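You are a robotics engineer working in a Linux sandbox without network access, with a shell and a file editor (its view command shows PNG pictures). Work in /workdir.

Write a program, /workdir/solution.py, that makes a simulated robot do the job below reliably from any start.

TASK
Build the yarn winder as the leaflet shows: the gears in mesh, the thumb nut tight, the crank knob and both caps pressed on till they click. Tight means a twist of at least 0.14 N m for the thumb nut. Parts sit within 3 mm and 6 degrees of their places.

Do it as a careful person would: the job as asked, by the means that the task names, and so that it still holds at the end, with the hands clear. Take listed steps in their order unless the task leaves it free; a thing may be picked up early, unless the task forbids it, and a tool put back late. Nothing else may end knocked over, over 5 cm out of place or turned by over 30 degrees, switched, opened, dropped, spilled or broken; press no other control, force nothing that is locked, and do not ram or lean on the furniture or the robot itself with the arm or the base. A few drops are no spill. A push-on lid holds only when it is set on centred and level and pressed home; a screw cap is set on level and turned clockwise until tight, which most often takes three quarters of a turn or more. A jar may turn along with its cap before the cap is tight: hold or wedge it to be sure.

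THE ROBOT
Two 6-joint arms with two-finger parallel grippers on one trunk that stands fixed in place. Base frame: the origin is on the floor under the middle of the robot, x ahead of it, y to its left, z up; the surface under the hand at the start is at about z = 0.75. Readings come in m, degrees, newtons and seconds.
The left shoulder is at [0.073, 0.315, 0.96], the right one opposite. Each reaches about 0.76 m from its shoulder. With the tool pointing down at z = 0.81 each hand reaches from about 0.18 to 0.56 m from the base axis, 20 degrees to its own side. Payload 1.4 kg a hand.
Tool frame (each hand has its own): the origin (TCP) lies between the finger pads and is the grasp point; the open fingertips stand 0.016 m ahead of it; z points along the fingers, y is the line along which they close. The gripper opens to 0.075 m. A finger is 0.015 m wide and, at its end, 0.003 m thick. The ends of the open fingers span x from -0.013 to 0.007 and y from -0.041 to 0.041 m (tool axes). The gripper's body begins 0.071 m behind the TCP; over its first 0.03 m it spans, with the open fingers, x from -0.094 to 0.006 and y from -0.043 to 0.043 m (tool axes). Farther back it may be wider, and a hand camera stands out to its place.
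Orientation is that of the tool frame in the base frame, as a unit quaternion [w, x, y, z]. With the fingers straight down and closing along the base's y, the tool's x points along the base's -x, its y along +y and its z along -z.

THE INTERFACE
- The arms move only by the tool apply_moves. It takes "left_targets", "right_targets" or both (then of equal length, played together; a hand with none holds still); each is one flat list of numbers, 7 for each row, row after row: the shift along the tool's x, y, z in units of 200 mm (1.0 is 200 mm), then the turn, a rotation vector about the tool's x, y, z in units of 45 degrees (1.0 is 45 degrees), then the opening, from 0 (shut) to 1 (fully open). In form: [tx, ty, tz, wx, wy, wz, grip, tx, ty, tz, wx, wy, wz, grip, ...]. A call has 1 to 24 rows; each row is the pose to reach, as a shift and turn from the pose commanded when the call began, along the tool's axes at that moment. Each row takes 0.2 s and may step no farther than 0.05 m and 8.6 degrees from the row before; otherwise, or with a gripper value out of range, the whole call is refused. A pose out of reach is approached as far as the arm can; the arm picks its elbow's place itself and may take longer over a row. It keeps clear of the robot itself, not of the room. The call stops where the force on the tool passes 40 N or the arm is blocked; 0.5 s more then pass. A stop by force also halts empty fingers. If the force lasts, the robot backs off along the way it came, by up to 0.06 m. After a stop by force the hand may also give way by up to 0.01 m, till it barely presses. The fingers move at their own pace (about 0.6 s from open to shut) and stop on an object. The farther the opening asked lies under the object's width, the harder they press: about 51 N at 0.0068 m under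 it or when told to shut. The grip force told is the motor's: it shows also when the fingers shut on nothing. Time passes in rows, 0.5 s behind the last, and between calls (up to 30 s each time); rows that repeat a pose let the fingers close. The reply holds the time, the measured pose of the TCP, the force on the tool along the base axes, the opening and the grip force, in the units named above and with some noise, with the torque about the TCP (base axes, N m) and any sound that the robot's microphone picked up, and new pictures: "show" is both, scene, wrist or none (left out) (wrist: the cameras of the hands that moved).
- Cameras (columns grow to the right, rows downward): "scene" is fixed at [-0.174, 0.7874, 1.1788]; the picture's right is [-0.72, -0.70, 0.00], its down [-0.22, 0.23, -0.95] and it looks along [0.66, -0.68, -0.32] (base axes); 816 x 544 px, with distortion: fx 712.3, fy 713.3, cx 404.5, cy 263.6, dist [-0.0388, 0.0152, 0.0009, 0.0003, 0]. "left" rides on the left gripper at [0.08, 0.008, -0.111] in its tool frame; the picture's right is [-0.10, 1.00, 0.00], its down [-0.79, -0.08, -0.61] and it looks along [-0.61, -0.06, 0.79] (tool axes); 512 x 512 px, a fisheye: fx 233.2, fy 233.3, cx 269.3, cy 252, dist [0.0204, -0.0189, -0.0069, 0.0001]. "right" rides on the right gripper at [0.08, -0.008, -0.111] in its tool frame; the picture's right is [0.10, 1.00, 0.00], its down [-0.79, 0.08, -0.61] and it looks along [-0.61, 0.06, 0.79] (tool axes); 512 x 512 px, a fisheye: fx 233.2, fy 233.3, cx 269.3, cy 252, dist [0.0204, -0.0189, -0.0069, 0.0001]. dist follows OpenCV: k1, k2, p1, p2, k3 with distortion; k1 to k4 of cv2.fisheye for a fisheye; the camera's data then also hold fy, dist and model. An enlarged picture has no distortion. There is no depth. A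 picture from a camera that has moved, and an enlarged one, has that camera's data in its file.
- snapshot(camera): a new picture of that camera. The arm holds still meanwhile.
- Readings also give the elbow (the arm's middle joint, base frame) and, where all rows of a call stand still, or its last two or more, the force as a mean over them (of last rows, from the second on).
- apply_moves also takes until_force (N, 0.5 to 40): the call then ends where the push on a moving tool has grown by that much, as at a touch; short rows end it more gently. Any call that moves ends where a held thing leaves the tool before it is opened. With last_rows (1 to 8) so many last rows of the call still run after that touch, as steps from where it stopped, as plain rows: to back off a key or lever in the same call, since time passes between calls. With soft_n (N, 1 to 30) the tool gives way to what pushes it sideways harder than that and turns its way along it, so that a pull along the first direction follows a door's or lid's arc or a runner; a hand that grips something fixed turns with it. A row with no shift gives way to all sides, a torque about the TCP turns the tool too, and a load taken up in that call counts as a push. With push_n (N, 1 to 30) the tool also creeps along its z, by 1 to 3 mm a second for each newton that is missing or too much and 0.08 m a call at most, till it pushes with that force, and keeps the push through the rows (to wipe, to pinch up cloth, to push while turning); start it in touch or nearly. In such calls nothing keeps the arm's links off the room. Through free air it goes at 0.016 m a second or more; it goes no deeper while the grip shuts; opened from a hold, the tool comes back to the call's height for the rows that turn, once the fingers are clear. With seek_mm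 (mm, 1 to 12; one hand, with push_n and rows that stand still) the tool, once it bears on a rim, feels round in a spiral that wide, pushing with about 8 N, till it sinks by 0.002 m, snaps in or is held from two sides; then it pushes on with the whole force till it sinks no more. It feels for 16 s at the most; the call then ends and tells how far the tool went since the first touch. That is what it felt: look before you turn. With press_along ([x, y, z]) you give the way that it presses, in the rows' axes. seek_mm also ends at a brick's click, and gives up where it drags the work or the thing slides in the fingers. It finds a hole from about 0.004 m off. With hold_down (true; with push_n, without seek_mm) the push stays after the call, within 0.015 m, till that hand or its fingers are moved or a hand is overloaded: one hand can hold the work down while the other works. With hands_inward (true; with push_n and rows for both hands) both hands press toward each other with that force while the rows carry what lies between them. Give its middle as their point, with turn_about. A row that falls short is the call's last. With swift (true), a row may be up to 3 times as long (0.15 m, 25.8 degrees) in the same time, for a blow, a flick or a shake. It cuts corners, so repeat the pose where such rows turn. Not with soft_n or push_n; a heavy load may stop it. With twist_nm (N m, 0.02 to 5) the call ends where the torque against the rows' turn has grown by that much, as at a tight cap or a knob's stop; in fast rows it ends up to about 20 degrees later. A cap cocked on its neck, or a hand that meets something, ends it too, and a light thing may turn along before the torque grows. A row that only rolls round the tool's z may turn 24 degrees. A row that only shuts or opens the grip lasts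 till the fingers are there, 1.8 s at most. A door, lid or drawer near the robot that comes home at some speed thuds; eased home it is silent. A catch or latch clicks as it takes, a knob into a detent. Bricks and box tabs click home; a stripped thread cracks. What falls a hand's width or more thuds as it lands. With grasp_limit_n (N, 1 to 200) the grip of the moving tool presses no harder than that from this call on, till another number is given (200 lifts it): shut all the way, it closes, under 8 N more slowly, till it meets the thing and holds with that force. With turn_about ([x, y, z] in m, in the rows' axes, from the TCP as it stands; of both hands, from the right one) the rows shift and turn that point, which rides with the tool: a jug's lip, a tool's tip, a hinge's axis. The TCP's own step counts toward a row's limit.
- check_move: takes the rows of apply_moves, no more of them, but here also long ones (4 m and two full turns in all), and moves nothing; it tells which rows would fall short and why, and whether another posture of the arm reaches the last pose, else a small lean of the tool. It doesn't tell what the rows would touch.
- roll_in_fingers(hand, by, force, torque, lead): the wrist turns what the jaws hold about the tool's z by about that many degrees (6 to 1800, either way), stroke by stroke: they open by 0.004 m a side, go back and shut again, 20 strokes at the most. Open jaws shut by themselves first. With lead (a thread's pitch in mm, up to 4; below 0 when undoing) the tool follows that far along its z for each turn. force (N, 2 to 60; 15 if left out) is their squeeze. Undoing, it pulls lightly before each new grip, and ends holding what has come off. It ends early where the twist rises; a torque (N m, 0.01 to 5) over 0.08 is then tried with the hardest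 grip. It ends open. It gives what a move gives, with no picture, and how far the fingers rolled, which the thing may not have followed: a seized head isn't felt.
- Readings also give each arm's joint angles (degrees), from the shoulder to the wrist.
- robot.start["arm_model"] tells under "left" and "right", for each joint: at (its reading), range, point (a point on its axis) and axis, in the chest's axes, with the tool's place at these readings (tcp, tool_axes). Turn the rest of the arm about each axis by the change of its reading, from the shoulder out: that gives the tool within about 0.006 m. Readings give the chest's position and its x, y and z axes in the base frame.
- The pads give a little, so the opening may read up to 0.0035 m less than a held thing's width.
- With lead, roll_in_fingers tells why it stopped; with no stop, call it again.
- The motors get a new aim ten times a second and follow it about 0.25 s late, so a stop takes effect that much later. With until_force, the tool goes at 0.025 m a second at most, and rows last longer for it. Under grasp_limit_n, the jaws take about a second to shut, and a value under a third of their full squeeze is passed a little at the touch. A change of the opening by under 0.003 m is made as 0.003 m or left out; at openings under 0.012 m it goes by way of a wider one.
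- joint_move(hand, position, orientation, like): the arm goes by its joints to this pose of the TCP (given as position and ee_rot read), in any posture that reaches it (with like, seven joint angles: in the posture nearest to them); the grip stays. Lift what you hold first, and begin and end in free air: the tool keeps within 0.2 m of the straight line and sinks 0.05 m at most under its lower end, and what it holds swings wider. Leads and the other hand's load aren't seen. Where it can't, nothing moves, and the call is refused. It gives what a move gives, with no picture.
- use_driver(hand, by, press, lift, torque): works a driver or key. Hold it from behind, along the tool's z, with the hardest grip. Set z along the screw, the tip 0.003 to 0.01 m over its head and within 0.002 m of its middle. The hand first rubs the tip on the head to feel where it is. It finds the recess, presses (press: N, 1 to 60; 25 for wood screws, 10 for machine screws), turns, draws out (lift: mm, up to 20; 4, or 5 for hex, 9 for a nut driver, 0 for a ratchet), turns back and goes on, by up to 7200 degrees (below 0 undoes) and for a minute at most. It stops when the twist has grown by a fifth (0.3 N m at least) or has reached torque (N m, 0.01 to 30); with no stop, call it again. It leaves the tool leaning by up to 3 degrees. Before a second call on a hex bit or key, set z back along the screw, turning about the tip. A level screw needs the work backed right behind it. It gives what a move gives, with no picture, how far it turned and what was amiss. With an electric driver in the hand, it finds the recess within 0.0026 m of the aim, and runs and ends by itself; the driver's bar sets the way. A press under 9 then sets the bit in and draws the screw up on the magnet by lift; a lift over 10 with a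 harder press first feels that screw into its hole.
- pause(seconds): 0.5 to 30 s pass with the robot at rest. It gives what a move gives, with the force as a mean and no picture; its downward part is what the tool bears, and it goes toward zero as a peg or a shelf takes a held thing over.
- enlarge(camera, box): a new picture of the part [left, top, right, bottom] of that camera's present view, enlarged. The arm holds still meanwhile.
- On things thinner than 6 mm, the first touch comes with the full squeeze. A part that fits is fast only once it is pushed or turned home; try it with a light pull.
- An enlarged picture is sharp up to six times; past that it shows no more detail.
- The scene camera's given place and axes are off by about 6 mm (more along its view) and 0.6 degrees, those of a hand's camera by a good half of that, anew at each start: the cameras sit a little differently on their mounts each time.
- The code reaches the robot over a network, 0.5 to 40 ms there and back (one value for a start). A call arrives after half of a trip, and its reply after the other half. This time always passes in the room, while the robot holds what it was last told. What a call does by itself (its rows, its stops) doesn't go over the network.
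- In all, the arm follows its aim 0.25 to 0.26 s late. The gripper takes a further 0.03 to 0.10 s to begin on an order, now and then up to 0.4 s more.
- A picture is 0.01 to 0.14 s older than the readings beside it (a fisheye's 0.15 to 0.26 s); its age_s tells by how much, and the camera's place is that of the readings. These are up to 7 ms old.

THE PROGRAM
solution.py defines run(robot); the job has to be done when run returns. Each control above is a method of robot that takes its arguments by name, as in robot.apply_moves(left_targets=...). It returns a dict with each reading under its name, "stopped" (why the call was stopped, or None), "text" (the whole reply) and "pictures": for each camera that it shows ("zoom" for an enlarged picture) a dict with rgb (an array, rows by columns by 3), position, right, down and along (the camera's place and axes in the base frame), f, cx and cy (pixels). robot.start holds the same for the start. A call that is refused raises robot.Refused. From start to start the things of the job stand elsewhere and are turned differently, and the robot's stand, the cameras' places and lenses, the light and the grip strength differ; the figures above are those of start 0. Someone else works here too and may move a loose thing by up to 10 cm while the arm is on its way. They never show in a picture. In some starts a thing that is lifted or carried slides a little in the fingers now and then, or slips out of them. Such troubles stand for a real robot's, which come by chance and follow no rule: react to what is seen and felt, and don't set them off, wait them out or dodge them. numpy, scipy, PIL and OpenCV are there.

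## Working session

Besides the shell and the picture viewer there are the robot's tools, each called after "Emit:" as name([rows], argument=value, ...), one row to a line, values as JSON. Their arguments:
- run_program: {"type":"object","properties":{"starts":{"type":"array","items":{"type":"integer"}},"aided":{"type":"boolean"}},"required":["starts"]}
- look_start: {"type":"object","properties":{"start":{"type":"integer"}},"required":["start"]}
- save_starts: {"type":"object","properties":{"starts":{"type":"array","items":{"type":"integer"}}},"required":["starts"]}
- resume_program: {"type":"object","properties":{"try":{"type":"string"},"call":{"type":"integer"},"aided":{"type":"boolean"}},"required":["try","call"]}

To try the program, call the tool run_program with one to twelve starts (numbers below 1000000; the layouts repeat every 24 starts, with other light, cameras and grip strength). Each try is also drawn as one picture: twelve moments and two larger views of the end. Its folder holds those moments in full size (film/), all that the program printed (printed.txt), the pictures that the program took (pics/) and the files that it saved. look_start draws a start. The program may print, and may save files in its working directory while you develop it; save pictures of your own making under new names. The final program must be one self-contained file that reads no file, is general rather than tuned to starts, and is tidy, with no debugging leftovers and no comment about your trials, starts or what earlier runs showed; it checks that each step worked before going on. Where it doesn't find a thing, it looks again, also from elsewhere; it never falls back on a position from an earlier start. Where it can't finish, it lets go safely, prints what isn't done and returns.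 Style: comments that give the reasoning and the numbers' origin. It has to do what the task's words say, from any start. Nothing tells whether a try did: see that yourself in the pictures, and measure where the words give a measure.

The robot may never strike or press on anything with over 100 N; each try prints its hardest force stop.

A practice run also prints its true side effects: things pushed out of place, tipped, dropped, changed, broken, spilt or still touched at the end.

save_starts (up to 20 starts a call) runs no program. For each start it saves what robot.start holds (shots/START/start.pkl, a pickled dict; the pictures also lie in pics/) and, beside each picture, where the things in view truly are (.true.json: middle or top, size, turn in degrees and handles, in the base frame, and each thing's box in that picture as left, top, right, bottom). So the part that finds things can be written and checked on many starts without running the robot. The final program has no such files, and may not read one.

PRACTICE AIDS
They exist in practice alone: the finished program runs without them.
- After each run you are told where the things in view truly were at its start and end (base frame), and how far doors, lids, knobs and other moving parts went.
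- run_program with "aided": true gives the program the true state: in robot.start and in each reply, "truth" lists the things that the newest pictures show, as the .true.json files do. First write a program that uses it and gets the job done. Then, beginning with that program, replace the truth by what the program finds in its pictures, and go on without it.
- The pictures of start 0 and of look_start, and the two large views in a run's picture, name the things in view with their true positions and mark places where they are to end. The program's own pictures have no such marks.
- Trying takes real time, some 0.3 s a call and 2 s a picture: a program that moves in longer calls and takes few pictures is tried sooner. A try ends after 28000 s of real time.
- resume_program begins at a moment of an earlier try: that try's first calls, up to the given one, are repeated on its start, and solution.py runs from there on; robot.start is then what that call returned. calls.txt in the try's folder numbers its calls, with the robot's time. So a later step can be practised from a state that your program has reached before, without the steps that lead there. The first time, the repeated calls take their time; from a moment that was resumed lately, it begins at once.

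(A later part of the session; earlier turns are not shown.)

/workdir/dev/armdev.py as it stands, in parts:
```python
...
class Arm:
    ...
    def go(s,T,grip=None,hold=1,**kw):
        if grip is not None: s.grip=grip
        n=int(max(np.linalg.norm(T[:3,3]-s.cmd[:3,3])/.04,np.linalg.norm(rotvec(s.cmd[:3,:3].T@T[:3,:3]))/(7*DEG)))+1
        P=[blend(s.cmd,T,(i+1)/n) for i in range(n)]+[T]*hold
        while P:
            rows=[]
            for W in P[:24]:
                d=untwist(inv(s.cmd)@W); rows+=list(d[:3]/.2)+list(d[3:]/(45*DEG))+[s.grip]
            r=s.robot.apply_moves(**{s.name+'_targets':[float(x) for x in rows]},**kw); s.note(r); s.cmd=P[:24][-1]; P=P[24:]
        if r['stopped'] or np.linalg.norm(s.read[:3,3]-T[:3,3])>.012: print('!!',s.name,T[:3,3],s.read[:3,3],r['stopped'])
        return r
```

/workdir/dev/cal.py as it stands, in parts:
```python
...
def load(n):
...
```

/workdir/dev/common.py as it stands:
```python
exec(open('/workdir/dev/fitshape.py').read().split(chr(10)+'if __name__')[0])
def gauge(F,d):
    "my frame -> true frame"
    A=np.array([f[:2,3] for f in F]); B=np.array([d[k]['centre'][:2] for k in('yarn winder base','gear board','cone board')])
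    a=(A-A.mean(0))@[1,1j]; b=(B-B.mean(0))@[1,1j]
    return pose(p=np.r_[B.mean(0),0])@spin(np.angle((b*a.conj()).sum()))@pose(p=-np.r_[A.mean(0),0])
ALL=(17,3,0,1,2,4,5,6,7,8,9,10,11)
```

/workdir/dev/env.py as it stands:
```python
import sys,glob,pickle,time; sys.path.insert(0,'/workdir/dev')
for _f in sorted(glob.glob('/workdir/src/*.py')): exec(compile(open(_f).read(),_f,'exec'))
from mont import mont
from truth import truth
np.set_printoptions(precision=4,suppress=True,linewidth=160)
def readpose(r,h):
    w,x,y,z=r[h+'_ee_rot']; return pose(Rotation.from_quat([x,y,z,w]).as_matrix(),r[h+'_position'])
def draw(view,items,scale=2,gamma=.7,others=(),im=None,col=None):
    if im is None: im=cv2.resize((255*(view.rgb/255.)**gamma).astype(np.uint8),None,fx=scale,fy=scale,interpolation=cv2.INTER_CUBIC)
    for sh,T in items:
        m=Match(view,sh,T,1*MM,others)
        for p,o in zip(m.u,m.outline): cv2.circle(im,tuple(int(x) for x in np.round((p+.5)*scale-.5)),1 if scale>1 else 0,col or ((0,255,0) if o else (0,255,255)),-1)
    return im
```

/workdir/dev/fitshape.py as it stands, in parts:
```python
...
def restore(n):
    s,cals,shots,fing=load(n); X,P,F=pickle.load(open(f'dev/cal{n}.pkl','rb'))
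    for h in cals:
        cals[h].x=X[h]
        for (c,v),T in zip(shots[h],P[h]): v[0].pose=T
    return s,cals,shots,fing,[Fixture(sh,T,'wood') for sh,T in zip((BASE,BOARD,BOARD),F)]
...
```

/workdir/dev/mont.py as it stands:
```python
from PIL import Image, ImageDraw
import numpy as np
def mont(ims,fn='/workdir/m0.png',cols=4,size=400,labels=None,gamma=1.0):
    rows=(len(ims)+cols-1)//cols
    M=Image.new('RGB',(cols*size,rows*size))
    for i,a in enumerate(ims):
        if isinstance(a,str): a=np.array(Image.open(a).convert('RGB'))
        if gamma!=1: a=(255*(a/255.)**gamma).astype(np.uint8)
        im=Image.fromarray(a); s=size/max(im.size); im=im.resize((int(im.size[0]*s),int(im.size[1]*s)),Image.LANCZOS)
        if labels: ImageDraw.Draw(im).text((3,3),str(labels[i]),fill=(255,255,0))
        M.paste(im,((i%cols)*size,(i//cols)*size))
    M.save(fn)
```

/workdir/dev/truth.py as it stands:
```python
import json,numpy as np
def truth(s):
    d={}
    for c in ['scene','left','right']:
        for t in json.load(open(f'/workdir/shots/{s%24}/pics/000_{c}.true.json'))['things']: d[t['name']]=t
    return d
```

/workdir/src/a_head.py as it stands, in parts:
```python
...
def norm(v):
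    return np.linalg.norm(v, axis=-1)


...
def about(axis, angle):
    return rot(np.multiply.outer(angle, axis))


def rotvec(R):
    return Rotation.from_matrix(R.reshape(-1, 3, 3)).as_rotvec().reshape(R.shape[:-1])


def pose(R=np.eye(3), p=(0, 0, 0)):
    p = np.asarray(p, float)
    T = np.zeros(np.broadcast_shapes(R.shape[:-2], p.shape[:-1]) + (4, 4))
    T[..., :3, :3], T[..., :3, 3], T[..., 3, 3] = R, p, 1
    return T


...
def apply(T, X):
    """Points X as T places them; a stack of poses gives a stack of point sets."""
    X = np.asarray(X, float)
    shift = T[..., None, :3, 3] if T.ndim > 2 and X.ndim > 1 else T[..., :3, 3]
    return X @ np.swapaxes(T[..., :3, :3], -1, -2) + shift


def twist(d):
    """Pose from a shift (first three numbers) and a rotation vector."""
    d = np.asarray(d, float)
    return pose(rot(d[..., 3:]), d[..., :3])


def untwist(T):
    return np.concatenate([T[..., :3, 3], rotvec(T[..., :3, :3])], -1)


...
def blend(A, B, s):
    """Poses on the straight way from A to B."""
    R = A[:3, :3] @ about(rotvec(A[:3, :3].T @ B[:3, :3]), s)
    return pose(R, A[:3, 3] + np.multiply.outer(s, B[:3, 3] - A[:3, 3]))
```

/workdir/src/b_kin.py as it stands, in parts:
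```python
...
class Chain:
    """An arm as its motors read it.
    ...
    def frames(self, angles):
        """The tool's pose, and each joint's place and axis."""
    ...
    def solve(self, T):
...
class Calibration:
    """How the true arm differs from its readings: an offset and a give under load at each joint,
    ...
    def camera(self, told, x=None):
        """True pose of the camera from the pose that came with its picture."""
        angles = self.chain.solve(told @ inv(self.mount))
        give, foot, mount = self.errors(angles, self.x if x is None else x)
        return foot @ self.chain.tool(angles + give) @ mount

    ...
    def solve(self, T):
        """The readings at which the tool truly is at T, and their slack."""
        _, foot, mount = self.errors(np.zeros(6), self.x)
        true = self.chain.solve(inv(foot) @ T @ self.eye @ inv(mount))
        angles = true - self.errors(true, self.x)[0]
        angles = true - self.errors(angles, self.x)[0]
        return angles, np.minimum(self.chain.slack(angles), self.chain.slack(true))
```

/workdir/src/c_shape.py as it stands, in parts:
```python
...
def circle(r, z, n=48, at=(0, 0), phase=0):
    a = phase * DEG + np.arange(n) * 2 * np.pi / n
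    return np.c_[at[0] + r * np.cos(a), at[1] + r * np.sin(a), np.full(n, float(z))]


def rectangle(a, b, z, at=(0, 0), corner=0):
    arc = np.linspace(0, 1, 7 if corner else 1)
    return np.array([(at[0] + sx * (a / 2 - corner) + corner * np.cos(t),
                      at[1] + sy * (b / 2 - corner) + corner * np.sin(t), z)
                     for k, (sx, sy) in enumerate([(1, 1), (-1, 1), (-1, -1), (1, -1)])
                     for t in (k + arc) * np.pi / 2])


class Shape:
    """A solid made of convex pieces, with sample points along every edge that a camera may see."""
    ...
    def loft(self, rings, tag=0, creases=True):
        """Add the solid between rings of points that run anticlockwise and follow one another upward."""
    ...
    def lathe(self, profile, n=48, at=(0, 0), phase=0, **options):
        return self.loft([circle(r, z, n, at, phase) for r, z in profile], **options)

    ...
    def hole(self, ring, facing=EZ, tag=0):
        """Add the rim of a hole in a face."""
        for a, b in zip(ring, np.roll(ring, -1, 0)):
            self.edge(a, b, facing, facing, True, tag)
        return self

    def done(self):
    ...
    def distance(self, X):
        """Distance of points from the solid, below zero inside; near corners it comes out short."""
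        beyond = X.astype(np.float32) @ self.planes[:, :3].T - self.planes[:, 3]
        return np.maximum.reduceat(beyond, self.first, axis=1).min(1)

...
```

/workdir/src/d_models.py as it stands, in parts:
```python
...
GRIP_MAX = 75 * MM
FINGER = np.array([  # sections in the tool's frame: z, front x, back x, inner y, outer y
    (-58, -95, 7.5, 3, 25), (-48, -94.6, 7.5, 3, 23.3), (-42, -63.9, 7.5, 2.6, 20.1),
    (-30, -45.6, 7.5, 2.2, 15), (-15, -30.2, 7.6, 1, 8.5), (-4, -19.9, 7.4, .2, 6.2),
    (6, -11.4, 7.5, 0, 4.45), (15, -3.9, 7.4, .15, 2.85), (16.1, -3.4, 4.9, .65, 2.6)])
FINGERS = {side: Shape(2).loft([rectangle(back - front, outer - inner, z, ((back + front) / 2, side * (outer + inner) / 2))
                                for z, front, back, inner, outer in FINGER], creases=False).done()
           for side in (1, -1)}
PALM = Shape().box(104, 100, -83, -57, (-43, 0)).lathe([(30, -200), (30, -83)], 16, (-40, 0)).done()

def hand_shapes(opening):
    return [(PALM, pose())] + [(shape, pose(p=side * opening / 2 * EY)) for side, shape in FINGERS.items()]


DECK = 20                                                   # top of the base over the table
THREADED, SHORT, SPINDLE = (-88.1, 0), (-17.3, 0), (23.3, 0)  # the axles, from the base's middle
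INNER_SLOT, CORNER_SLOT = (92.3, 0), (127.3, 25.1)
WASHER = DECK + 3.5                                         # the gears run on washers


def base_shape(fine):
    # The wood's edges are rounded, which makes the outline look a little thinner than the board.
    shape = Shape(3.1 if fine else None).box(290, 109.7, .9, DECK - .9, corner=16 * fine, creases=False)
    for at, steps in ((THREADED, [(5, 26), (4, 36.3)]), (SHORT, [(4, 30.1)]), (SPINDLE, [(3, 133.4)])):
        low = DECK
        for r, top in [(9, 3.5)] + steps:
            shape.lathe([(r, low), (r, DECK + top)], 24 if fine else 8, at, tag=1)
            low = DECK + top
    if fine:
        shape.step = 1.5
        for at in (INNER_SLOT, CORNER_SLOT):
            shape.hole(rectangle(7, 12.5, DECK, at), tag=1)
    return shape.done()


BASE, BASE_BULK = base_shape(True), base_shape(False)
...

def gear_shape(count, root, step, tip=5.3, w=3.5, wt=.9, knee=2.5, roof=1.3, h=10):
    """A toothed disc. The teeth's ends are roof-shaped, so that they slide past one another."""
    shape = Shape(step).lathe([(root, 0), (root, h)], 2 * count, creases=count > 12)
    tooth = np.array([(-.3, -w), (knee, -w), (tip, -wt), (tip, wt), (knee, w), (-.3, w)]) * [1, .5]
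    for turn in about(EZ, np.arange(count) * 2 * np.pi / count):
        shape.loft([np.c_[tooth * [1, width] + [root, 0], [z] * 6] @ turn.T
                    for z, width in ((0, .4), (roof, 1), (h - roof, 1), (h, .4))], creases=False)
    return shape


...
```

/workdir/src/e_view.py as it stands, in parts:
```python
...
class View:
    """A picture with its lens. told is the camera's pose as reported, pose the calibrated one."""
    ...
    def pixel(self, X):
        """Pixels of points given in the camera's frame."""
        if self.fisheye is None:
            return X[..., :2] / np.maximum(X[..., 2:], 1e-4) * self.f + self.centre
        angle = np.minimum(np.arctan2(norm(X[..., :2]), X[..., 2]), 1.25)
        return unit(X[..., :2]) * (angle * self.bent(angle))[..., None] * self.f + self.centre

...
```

```bash
cd /workdir && export OMP_NUM_THREADS=1 && python3 - <<'E'
exec(open('/workdir/dev/env.py').read())
s=pickle.load(open('shots/3/start.pkl','rb'))
for h in ('left','right'):
    c=Chain(s,h); print(c.foot,c.links.tolist(),(c.limits/DEG).tolist())
print([k for k in s], s['pictures']['left'].keys())
print(s['text'][:1500] if 'text' in s else '')
s,log,fing=pickle.load(open('runs/006_start3/log.pkl','rb'))
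print(log[1]['r'])
E
cat runs/006_start3/calls.txt | head -5; ls runs/006_start3
```

```text
[0.0601 0.3001 0.9191] [[0.019998490808092503, -0.0, 0.04090000000000005], [5.073864286442298e-06, 0.0, 0.2639767758167426], [0.24498226205312207, -0.0, 0.05996108127795563], [0.07399162220237554, 0.0, 3.7865624539445975e-05], [0.0, 0.0, 0.0], [0.16625525626674076, -0.0, -0.044033816588585406]] [[-173.0, 148.0], [-88.0, 118.00000000000001], [-88.0, 85.0], [-88.0, 88.0], [-88.0, 88.0], [-118.00000000000001, 118.00000000000001]]
[ 0.0601 -0.2999  0.9191] [[0.019981182765744163, 0.0, 0.04090000000000005], [1.3612983050581562e-05, -0.0, 0.2640442699233547], [0.2449350047262403, 0.0, 0.05993914683635948], [0.0739149643835662, -0.0, 5.330415727589077e-05], [0.0, 0.0, 0.0], [0.1663820822287721, -0.0, -0.043887116735369824]] [[-148.0, 173.0], [-88.0, 118.00000000000001], [-88.0, 85.0], [-88.0, 88.0], [-88.0, 88.0], [-118.00000000000001, 118.00000000000001]]
['stopped', 'text', 'time', 'left_position', 'left_ee_rot', 'left_wrist_force', 'left_ft_torque', 'left_opening', 'left_gripper_force', 'left_joint angles', 'left_elbow', 'right_position', 'right_ee_rot', 'right_wrist_force', 'right_ft_torque', 'right_opening', 'right_gripper_force', 'right_joint angles', 'right_elbow', 'chest position', 'chest axes', 'pictures', 'arm_model'] dict_keys(['position', 'right', 'down', 'along', 'f', 'cx', 'cy', 'fy', 'dist', 'model', 'age_s', 'rgb'])
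time: 0.0
left_position: [0.258, 0.4688, 0.9732]
left_ee_rot: [-0.002, -0.001, 1.0, 0.009]
left_wrist_force: [-0.5, 0.2, 0.0]
left_ft_torque: [0.02, 0.0, -0.03]
left_opening: 0.0749
left_gripper_force: 0.1
left_joint angles: [-34.5, 4.7, 0.0, 101.3, 73.6, 90.9, -34.3]
left_elbow: [0.094, 0.3228, 1.223]
right_position: [0.2636, -0.4568, 0.9925]
right_ee_rot: [-0.002, 0.001, 1.0, -0.009]
right_wrist_force: [-0.5, 0.0, 0.1]
right_ft_torque: [-0.01, 0.0, 0.0]
right_opening: 0.0749
right_gripper_force: 0.1
right_joint angles: [-31.8, 4.3, 0.0, 97.4, 78.0, 90.9, -31.7]
right_elbow: [0.0938, -0.3211, 1.2229]
chest position: [0.0001, 0.0001, 0.96]
chest axes: [[1.0, 0.0, 0.0], [0.0, 1.0, 0.0], [0.0, 0.0, 1.0]]
{'stopped': None, 'text': "time: 6.8\nleft_position: [0.4807, 0.3001, 0.9679]\nleft_ee_rot: [0.214, 0.001, 0.977, -0.003]\nleft_wrist_force: [1.7, -0.2, 0.8]\nleft_mean force: [2.77, -0.35, 0.74]\nleft_ft_torque: [-0.01, 0.01, -0.02]\nleft_opening: 0.0\nleft_gripper_force: 44.2\nleft_joint angles: [-0.1, 19.6, 0.0, 85.1, 50.7, 89.7, -0.1]\nleft_elbow: [0.1678, 0.3001, 1.2089]\nright_position: [0.2787, -0.4697, 1.0]\nright_ee_rot: [0.039, 0.255, 0.966, -0.011]\nright_wrist_force: [-0.4, -0.2, 0.5]\nright_mean force: [-0.16, 0.49, -0.21]\nright_ft_torque: [-0.03, 0.05, -0.01]\nright_opening: 0.0749\nright_gripper_force: 0.1\nright_joint angles: [-36.9, 6.5, 0.0, 92.6, 76.4, 89.5, -7.3]\nright_elbow: [0.1, -0.3299, 1.2221]\nleft joints allow a turn about the tool's z of: [120.0, -120.0]\nchest position: [0.0001, 0.0001, 0.96]\nchest axes: [[1.0, 0.0, 0.0], [0.0, 1.0, 0.0], [0.0, 0.0, 1.0]]", 'time': 6.8, 'left_position': [0.4807, 0.3001, 0.9679], 'left_ee_rot': [0.214, 0.001, 0.977, -0.003], 'left_wrist_force': [1.7, -0.2, 0.8], 'left_mean force': [2.77, -0.35, 0.74], 'left_ft_torque':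 [-0.01, 0.01, -0.02], 'left_opening': 0.0, 'left_gripper_force': 44.2, 'left_joint angles': [-0.1, 19.6, 0.0, 85.1, 50.7, 89.7, -0.1], 'left_elbow': [0.1678, 0.3001, 1.2089], 'right_position': [0.2787, -0.4697, 1.0], 'right_ee_rot': [0.039, 0.255, 0.966, -0.011], 'right_wrist_force': [-0.4, -0.2, 0.5], 'right_mean force': [-0.16, 0.49, -0.21], 'right_ft_torque': [-0.03, 0.05, -0.01], 'right_opening': 0.0749, 'right_gripper_force': 0.1, 'right_joint angles': [-36.9, 6.5, 0.0, 92.6, 76.4, 89.5, -7.3], 'right_elbow': [0.1, -0.3299, 1.2221], "left joints allow a turn about the tool's z of": [120.0, -120.0], 'chest position': [0.0001, 0.0001, 0.96], 'chest axes': [[1.0, 0.0, 0.0], [0.0, 1.0, 0.0], [0.0, 0.0, 1.0]], 'pictures': {}}
1 1.7 s apply_moves
2 3.4 s apply_moves
3 5.2 s apply_moves
4 5.2 s snapshot
5 6.8 s apply_moves
calls.txt
film
film.png
log.pkl
pics
printed.txt
solution.py
```

View /workdir/m0.png

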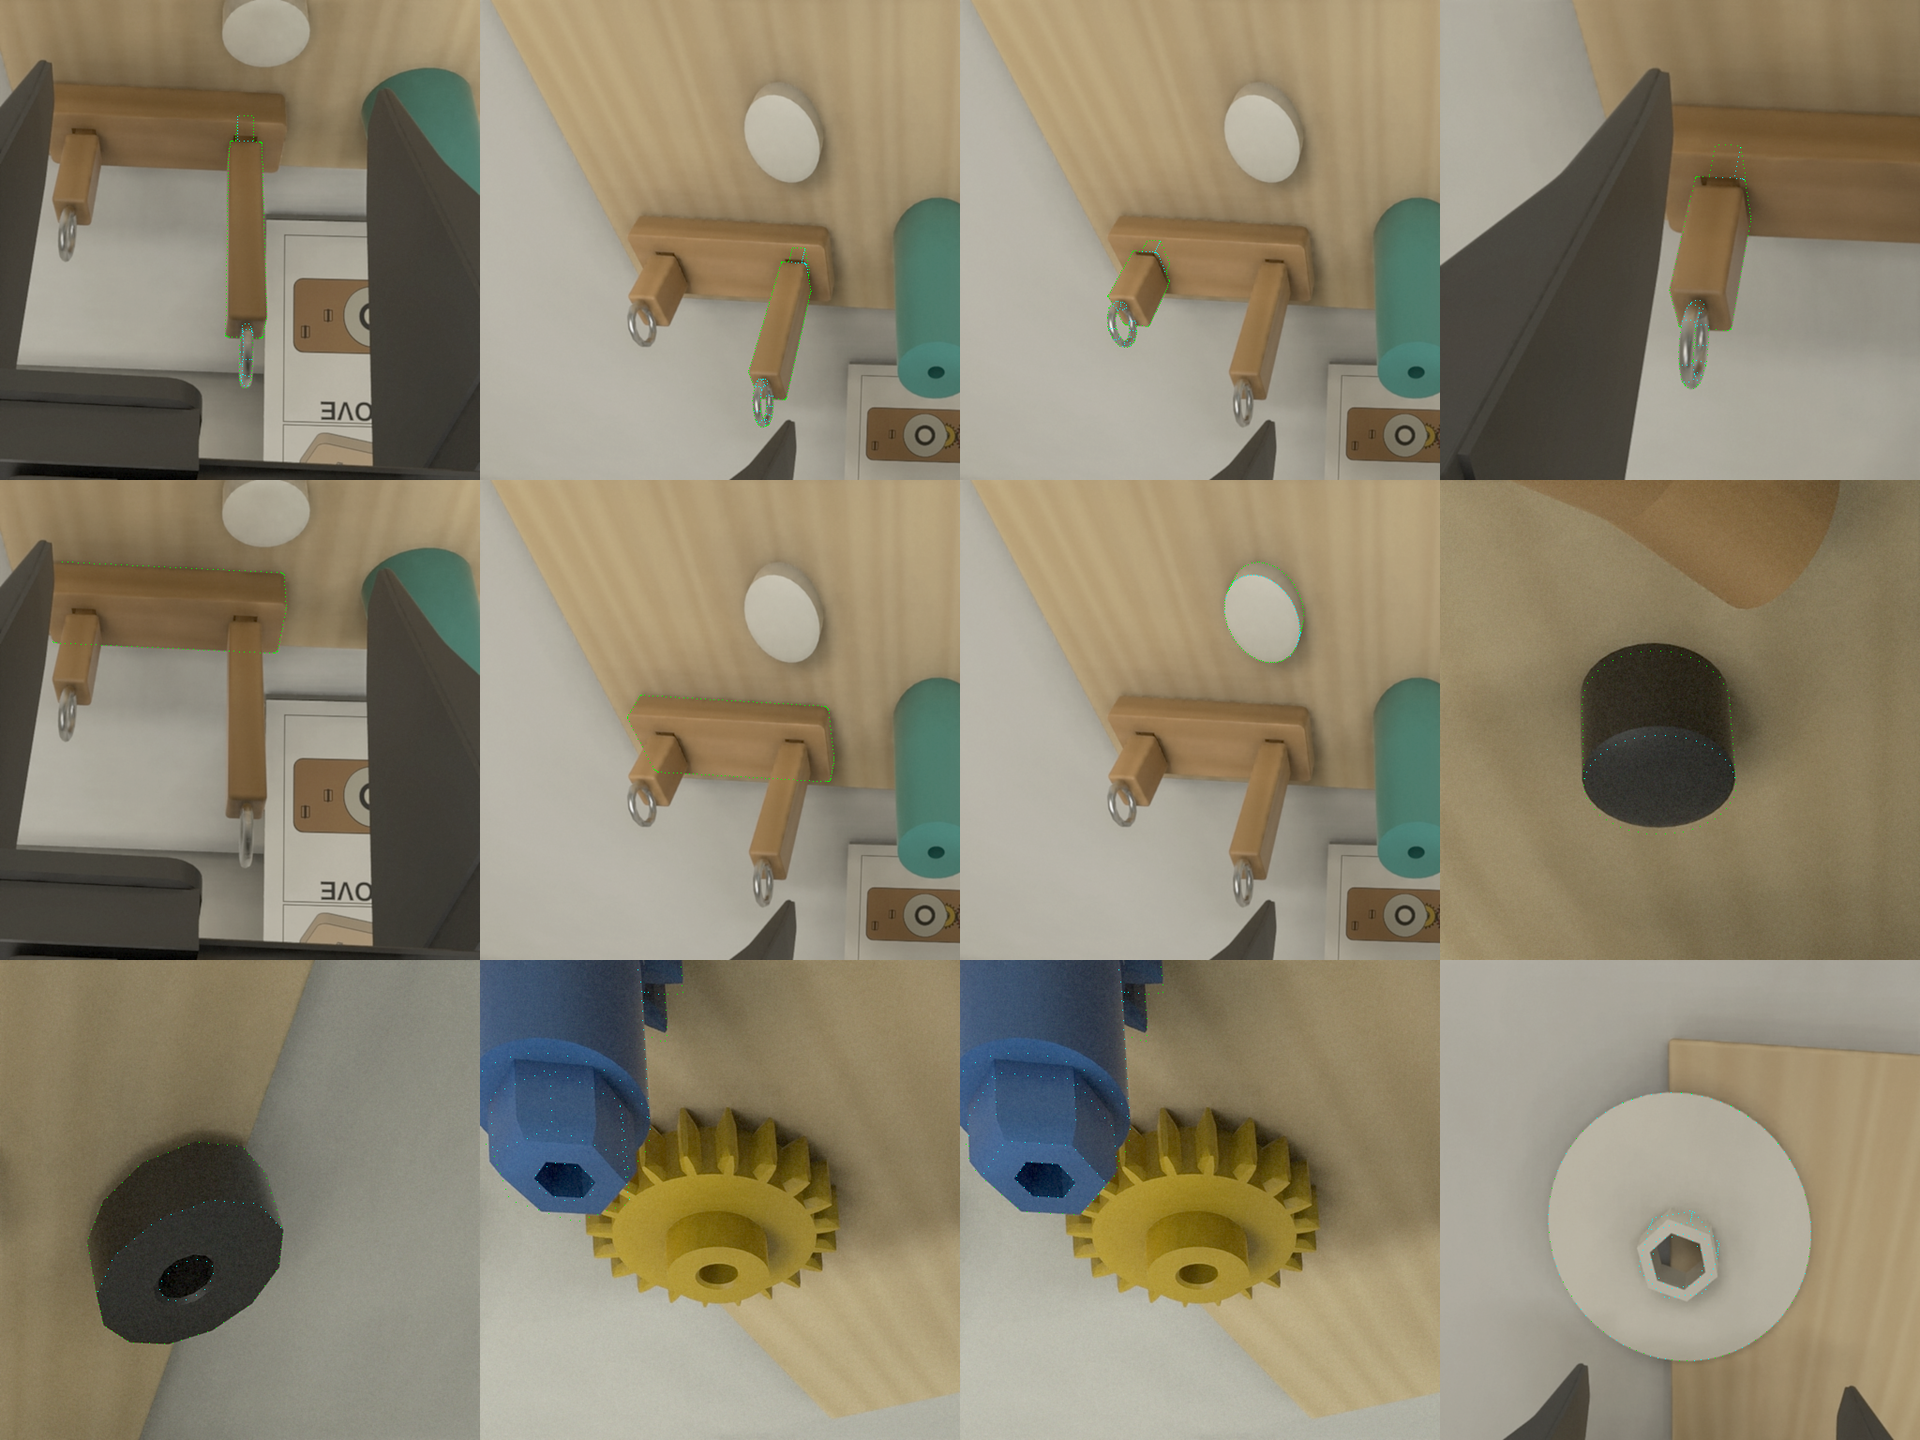

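```bash
cd /workdir
python3 - <<'E'
s=open('/workdir/src/d_models.py').read()
head=s[:s.index('def gear_shape')]
head=head.replace('''def hand_shapes(opening):
    return [(PALM, pose())] + [(shape, pose(p=side * opening / 2 * EY)) for side, shape in FINGERS.items()]
''','''def hand_shapes(opening):
    return [(PALM, pose())] + [(shape, pose(p=side * opening / 2 * EY)) for side, shape in FINGERS.items()]


def beads(a, b, r):
    """A row of balls (x, y, z, radius) from a to b."""
    count = int(norm(np.subtract(b, a)) / max(4, r)) + 2
    return np.c_[np.linspace(a, b, count), np.full(count, r)] * MM


def finger_balls():
    rows = []
    for z in (14.8, 11, 7, 3, -2, -8, -15, -23, -32, -42, -50):
        front, back, inner, outer = (np.interp(z, FINGER[:, 0], column) for column in FINGER.T[1:])
        r = (outer - inner) / 2
        rows.append(beads((front + r - 1, inner + r, z), (back - r, inner + r, z), r))
    return np.vstack(rows)


FINGER_BALLS = finger_balls()
BODY_BALLS = np.vstack(  # rails, motor, camera stalk and camera, each with 3 mm to spare
    [beads((x, -41, z), (x, 41, z), 12) for x in (-86, -65, -43, -21, 0) for z in (-66, -76)]
    + [beads((-42, 0, -100), (-42, 0, -170), 34), beads((0, 0, -112), (65, 0, -112), 10),
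       beads((78, -8, -111), (78, 8, -111), 21)])
''')
tail='''def gear(count, root, step):
    """A toothed disc. The teeth's ends are roof-shaped, so that they slide past one another."""
    shape = Shape(step).lathe([(root, 0), (root, 10)], 2 * count, creases=count > 12)
    tooth = np.array([(-.3, -1.75), (2.5, -1.75), (5.15, -.6), (5.15, .6), (2.5, 1.75), (-.3, 1.75)])
    for turn in about(EZ, np.arange(count) * 2 * np.pi / count):
        shape.loft([np.c_[tooth * [1, width] + [root, 0], [z] * 6] @ turn.T
                    for z, width in ((0, .4), (1.3, 1), (8.7, 1), (10, .4))], creases=False)
    return shape


def bored(shape, r, *ends, n=24):
    for z in ends:
        shape.hole(circle(r, z, n), EZ if z else -EZ)
    return shape


def stack(*steps):
    """A coarse model from (radius, top) of cylinders that stand on one another."""
    shape, low = Shape(), 0
    for r, top in steps:
        shape.lathe([(r, low), (r, top)], 16)
        low = top
    return shape


def guide(top, step=None):
    """A post on a tenon, with a wire ring on top."""
    shape = Shape(step).box(6, 12, 0, 12, tag=2).box(11.9, 15.8, 12, top, corner=1.2 if step else 0, creases=False)
    if not step:
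        return shape.box(3, 19, top, top + 20)
    wire = [(circle(1.5, 0, 8) + [0, 8, 0]) @ about(EX, a).T + [0, 0, top + 9] for a in np.linspace(-60, 240, 11) * DEG]
    for pair in zip(wire, wire[1:]):
        shape.loft(pair, tag=1, creases=False)
    return shape


class Part:
    """A loose part. Its frame stands at the middle of its foot, z up as in the finished winder.

    shape is the fine model for the pictures, bulk the coarse one for keeping clear. grips lists
    (height, width, first heading in degrees) where the fingers may take it; the other headings
    follow in steps of step degrees. period is the turn after which it looks the same, 0 if round."""

    def __init__(self, name, colour, shape, bulk, grips, step=15, period=0):
        self.name, self.colour, self.shape, self.bulk = name, colour, shape.done(), bulk.done()
        self.grips, self.step, self.period = grips, step * DEG, period * DEG
        self.height = self.shape.high[2]


PIN = (33, 0)
LARGE = Part('large gear', 'red',
             bored(gear(36, 42, 2.5).lathe([(13, 10), (13, 21.7)], 32), 5.2, 0, 21.7).lathe([(3, 10), (3, 23.5)], 16, PIN, tag=1),
             stack((47.5, 10), (13, 22)).lathe([(3, 10), (3, 24)], 8, PIN), [(17.5, 26, 0), (19.5, 26, 0)], period=360)
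MEDIUM = Part('medium gear', 'yellow', bored(gear(20, 22, 2.5).lathe([(11, 10), (11, 17.6)], 32), 4.25, 0, 17.6),
              stack((27.5, 10), (11, 18)), [(16.7, 22, 0), (18.5, 22, 0)], 18, 18)
SMALL = Part('small gear', 'blue',
             bored(gear(12, 12, 1.5).lathe([(11.5, 10), (11.5, 32)], 32).lathe([(9.3, 32), (9.3, 38.6), (7.9, 40.4)], 6), 3.9, 40.4, n=6),
             stack((17.3, 10), (11.5, 32), (9.3, 42)), [(22, 23, 0), (28, 23, 0)], 15, 60)
NUT = Part('thumb nut', 'black', bored(Shape(1.5).lathe([(14.2, 0), (14.2, 12)], 12), 4.15, 0, 12),
           stack((14.2, 13)), [(7, 27.4, 15), (9, 27.4, 15)], 30, 30)
AXLE_CAP = Part('axle cap', 'black', bored(Shape(1).lathe([(9, 0), (9, 12.5)], 48), 4, 0),
                stack((9, 13)), [(7, 18, 0), (9, 18, 0)])
KNOB = Part('crank knob', 'beech', bored(Shape(1).lathe([(7.8, 0), (7.8, 12), (9.8, 28), (9.8, 37), (5.5, 43)], 48), 3, 0),
            stack((8, 14), (9.8, 43)), [(32, 19.6, 0)])
PLATE = Part('yarn plate', 'white', bored(Shape(2).lathe([(45, 0), (45, 3)], 96).lathe([(13.7, 3), (13.7, 15.6)], 6), 9.7, 0, 15.6, n=6),
             stack((45, 3), (13.7, 16)), [(10.5, 23.7, 0), (13, 23.7, 0)], 60, 60)
CONE = Part('winding cone', 'teal', bored(Shape(2).lathe([(20.8, 0), (14.9, 85)], 64), 3.3, 85),
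            Shape().lathe([(21, 0), (15, 85)], 16), [(55, 35, 0), (70, 33, 0)])
CONE_CAP = Part('cone cap', 'white', bored(Shape(1).lathe([(14, 0), (14, 12)], 48), 3, 0),
                stack((14, 13)), [(7, 28, 0), (9, 28, 0)])
TALL, LOW = (Part(name, 'beech', guide(top, 1.5), guide(top),
                  [(z, width, heading) for z in heights for width, heading in ((15.8, 0), (11.9, 90))], 180, 180)
             for name, top, heights in (('tall yarn guide', 84, (50, 72)), ('short yarn guide', 44, (28, 36))))
PARTS = [LARGE, MEDIUM, SMALL, NUT, AXLE_CAP, KNOB, PLATE, CONE, CONE_CAP, TALL, LOW]

HOLDER = Shape(2).box(89.6, 29.4, 7, 23.3, corner=2, creases=False).done()
HOLDER_BULK = Shape().box(90, 30, 0, 24).done()
PLATFORM = Shape().box(400, 900, 0, 905, (-25, 0)).done()  # the robot's own, from the floor
'''
open('/workdir/src/d_models.py','w').write(head+tail)
E
cat > src/g_arm.py <<'E'
# ---------------------------------------------------------------- moving an arm

def clearances(balls, obstacles):
    """For each set of balls: the least gap to the table and to each obstacle, up to 30 mm."""
    centres, radii = balls[..., :3].astype(np.float32), balls[..., 3].astype(np.float32)
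    low, high = (centres - radii[..., None]).min((0, 1)), (centres + radii[..., None]).max((0, 1))
    gaps = [(centres[..., 2] - radii).min(1) - TABLE]
    for shape, T in obstacles:
        corners = apply(T, shape.hull)
        if np.maximum(low - corners.max(0), corners.min(0) - high).max() < .03:
            X = apply(inv(T).astype(np.float32), centres)
            near = (abs(X - shape.middle) - (shape.high - shape.middle)).max(-1) - radii < .03
            gap = np.full(radii.shape, .03)
            gap[near] = shape.distance(X[near]) - radii[near]
            gaps.append(gap.min(1))
    return np.minimum(gaps, .03).T


def placed_balls(T, balls):
    X = apply(T, balls[:, :3])
    return np.concatenate([X, np.broadcast_to(balls[:, 3:], X.shape[:-1] + (1,))], -1)


class Arm:
    """One arm. read and aim are poses as the motors count them; all others are true poses."""

    def __init__(self, robot, name):
        self.robot, self.name, self.side = robot, name, 1 if name == 'left' else -1
        self.note(robot.start)
        self.aim, self.grip = self.read, 1.
        told = View(robot.start['pictures'][name]).told
        self.cal = Calibration(Chain(robot.start, name), inv(self.read) @ told)
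        self.white = np.ones(3)
        self.part = self.hold = None  # what it holds, and that part's pose in the tool's frame

    def note(self, reply):
        w, x, y, z = reply[self.name + '_ee_rot']
        self.read = pose(Rotation.from_quat([x, y, z, w]).as_matrix(), reply[self.name + '_position'])
        self.opening = reply[self.name + '_opening']
        self.force = np.array(reply[self.name + '_wrist_force'])
        self.reply = reply

    @property
    def angles(self):
        return self.cal.chain.solve(self.read)

    @property
    def tool(self):
        return self.cal.tool(self.angles)

    def motors(self, T):
        return self.cal.chain.tool(self.cal.solve(T)[0])

    def balls(self, angles, opening):
        """Balls that fill the hand and the forearm at each set of joint angles."""
        fingers = [FINGER_BALLS * [1, side, 1, 1] + [0, side * opening / 2, 0, 0] for side in (1, -1)]
        T = self.cal.tool(angles)
        read, places, axes = self.cal.chain.frames(angles)
        wrist = places[:, 4:5] + axes[:, 4:5] * np.array([0, .03, .055])[:, None]
        forearm = places[:, 3:4] + (places[:, 2:3] - places[:, 3:4]) * np.linspace(0, 1, 7)[:, None]
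        links = apply(T @ inv(read), np.concatenate([wrist, forearm], 1))
        return np.concatenate([placed_balls(T, np.vstack(fingers + [BODY_BALLS])),
                               np.dstack([links, np.full(links.shape[:2], .045)])], 1)

    def play(self, aims, **options):
        """Send the aims as rows; returns why the robot stopped short, or None."""
        for first in range(0, len(aims), 24):
            chunk = np.array(aims[first:first + 24])
            rows = np.c_[untwist(inv(self.aim) @ chunk) / np.repeat([.2, 45 * DEG], 3), np.full(len(chunk), self.grip)]
            self.note(self.robot.apply_moves(**{self.name + '_targets': rows.ravel().tolist()}, **options))
            if self.reply['stopped']:
                self.aim = self.read
                return self.reply['stopped']
            self.aim = chunk[-1]
        return None

    def follow(self, aims, step=.035, rest=1, **options):
        """Go through the aims in rows of at most step metres and 7 degrees, then rest a few rows."""
        rows, last = [], self.aim
        for aim in aims:
            way = untwist(inv(last) @ aim)
            count = int(max(norm(way[:3]) / step, norm(way[3:]) / (7 * DEG))) + 1
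            rows += list(blend(last, aim, np.arange(1, count + 1) / count))
            last = aim
        return self.play(rows + [last] * rest, **options)

    def glide(self, T, **options):
        """A short straight move."""
        return self.follow([self.motors(T)], **options)

    def nudge(self, T, **options):
        """The same, but keeping the lead that the aim needs against friction and weight."""
        return self.follow([self.aim @ inv(self.read) @ self.motors(T)], **options)

    def settle(self, T, within=.4 * MM, tries=6):
        """The soft joints come to rest off their aim: add what is missing until the readings fit."""
        for _ in range(tries):
            off = untwist(inv(self.tool) @ T)
            if norm(off[:3]) < within and norm(off[3:]) < .6 * DEG:
                break
            self.nudge(T)

    def set_grip(self, opening, **options):
        self.grip = float(np.clip(opening / GRIP_MAX, 0, 1))
        self.play([self.aim] * 4, **options)

    def view(self, picture):
        view = View(picture)
        view.pose, view.white = self.cal.camera(view.told), self.white
        view.own = [(shape, inv(self.cal.eye) @ T) for shape, T in hand_shapes(self.opening)]
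        return view

    def snapshot(self):
        self.wide = self.view(self.robot.snapshot(camera=self.name)['pictures'][self.name])
        return self.wide

    def enlarge(self, points):
        """An enlarged picture that takes in the points, if they are in the camera's field."""
        u = self.wide.pixel(apply(inv(self.tool @ self.cal.eye), points))
        middle, half = (u.min(0) + u.max(0)) / 2, np.clip(np.ptp(u, axis=0).max() / 2 + 6, 43, 130)
        box = np.clip(middle, half, 511 - half) + half * np.array([[-1], [1]])
        return self.view(self.robot.enlarge(camera=self.name, box=[int(v) for v in box.ravel()])['pictures']['zoom'])
E
export OMP_NUM_THREADS=1; python3 - <<'E'
import time; t=time.time()
exec(open('/workdir/dev/env.py').read())
print(time.time()-t,len(FINGER_BALLS),len(BODY_BALLS))
for p in PARTS: print(p.name,len(p.shape.points),len(p.shape.planes),len(p.bulk.planes))
E
```

```text
1.2570242881774902 78 94
large gear 2760 920 46
medium gear 1528 520 36
small gear 2036 348 54
thumb nut 264 14 18
axle cap 696 18 18
crank knob 2376 72 36
yarn plate 564 26 36
winding cone 2904 18 18
cone cap 792 18 18
tall yarn guide 1902 136 18
short yarn guide 1146 136 18
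```

```bash
cd /workdir && export OMP_NUM_THREADS=1; cat > dev/t.py <<'E'
exec(open('/workdir/dev/common.py').read())
def fingers_shape(opening):
    shape=Shape(2)
    for side in (1,-1):
        shape.loft([rectangle(back - front, outer - inner, z, ((back + front) / 2, side * (outer + inner + opening/MM) / 2)) for z, front, back, inner, outer in FINGER], creases=False)
    return shape.done()
R=[]
for n in ALL:
    s,cals,shots,fing,fx=restore(n)
    for h,c in cals.items():
        e0=c.mount@twist(c.x[18:]); out=[]
        for f in [f for f in fing if f['hand']==h][1:]:
            v=View(f['pic']); v.pose=pose(); v.white=shots[h][0][1][0].white
            T,q=fit(fingers_shape(f['r'][h+'_opening']),inv(e0),[v],[2*MM]*3+[.25*DEG]*3,(4,3,2,1.5,1,1,.7,.7),frame=pose())
            out.append(np.r_[(e0@T)[:3,3]*1e3,rotvec((e0@T)[:3,:3])/DEG,q])
        R.append(out)
R=np.array(R); print(R.mean(0).round(2)); print(R.std(0).round(2)); d=R[:,0]-R[:,1]; print(d.mean(0).round(2),d.std(0).round(2),abs(d).max(0).round(2))
E
python3 dev/t.py
```

```text
[[ 0.01  0.   -0.05  0.    0.01 -0.01  0.62]
 [ 0.17  0.06 -0.23  0.01 -0.02 -0.01  0.67]]
[[0.82 0.58 0.32 0.05 0.03 0.05 0.16]
 [0.79 0.6  0.8  0.06 0.04 0.07 0.18]]
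[-0.16 -0.06  0.18 -0.    0.03  0.01 -0.05] [0.28 0.13 0.55 0.04 0.03 0.03 0.05] [0.65 0.45 1.41 0.08 0.09 0.06 0.13]
```

```bash
cd /workdir && python3 - <<'E'
import sys; sys.path.insert(0,'dev')
from truth import truth
for n in range(24):
    d=truth(n); L=[t for k,t in d.items() if 'leaf' in k or 'instr' in k or 'sheet' in k]
    far=sorted(((t['centre'][0],t['centre'][1],k) for k,t in d.items() if t not in L and 'board' not in k),reverse=True)[:2]
    print(n,[(t['name'],t['centre'],t['yaw'],t['tilt']) for t in L],far)
E
export OMP_NUM_THREADS=1; cat > dev/t.py <<'E'
exec(open('/workdir/dev/common.py').read())
ims=[]
for n in (17,0,1,2,5,6):
    s,cals,shots,fing,fx=restore(n); ims+= [shots['left'][6][1][0].rgb]
mont(ims,cols=3,size=450)
E
python3 dev/t.py
```

```text
0 [] [(0.616, -0.018, 'winding cone'), (0.569, -0.185, 'tall yarn guide')]
1 [] [(0.567, -0.323, 'tall yarn guide'), (0.565, -0.236, 'winding cone')]
2 [('yarn winder leaflet', [0.662, -0.018, 0.883], -88.0, 0)] [(0.49, 0.28, 'small gear'), (0.477, -0.167, 'winding cone')]
3 [] [(0.602, -0.326, 'tall yarn guide'), (0.602, -0.386, 'short yarn guide')]
4 [] [(0.647, -0.389, 'winding cone'), (0.578, 0.018, 'small gear')]
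5 [] [(0.548, -0.14, 'winding cone'), (0.543, 0.45, 'large gear')]
6 [] [(0.516, 0.136, 'yarn winder base'), (0.493, -0.103, 'winding cone')]
7 [] [(0.639, -0.083, 'winding cone'), (0.612, -0.263, 'short yarn guide')]
8 [] [(0.564, -0.266, 'short yarn guide'), (0.558, -0.207, 'tall yarn guide')]
9 [('yarn winder leaflet', [0.725, 0.103, 0.883], -90.0, 0)] [(0.542, -0.186, 'tall yarn guide'), (0.541, -0.246, 'short yarn guide')]
10 [] [(0.624, -0.375, 'short yarn guide'), (0.607, -0.318, 'tall yarn guide')]
11 [('yarn winder leaflet', [0.614, 0.146, 0.883], -90.0, 0)] [(0.467, -0.206, 'tall yarn guide'), (0.465, -0.266, 'short yarn guide')]
12 [('yarn winder leaflet', [0.66, 0.209, 0.883], -90.0, 0)] [(0.518, -0.205, 'tall yarn guide'), (0.504, -0.096, 'winding cone')]
13 [] [(0.684, -0.216, 'winding cone'), (0.6, -0.335, 'tall yarn guide')]
14 [] [(0.6, -0.303, 'short yarn guide'), (0.596, -0.243, 'tall yarn guide')]
15 [('yarn winder leaflet', [0.725, 0.195, 0.883], -89.0, 0)] [(0.579, -0.193, 'tall yarn guide'), (0.573, -0.253, 'short yarn guide')]
16 [] [(0.608, 0.36, 'large gear'), (0.584, -0.339, 'tall yarn guide')]
17 [] [(0.629, -0.261, 'winding cone'), (0.552, -0.393, 'short yarn guide')]
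18 [] [(0.567, -0.181, 'winding cone'), (0.56, -0.323, 'short yarn guide')]
19 [] [(0.551, -0.223, 'winding cone'), (0.531, 0.249, 'small gear')]
20 [('yarn winder leaflet', [0.677, 0.213, 0.883], -90.0, 0)] [(0.485, -0.142, 'winding cone'), (0.484, -0.275, 'short yarn guide')]
21 [('yarn winder leaflet', [0.685, 0.103, 0.883], -91.0, 0)] [(0.52, -0.19, 'short yarn guide'), (0.513, -0.131, 'tall yarn guide')]
22 [] [(0.677, -0.259, 'winding cone'), (0.58, 0.422, 'thumb nut')]
23 [] [(0.639, -0.268, 'winding cone'), (0.639, -0.346, 'tall yarn guide')]
```

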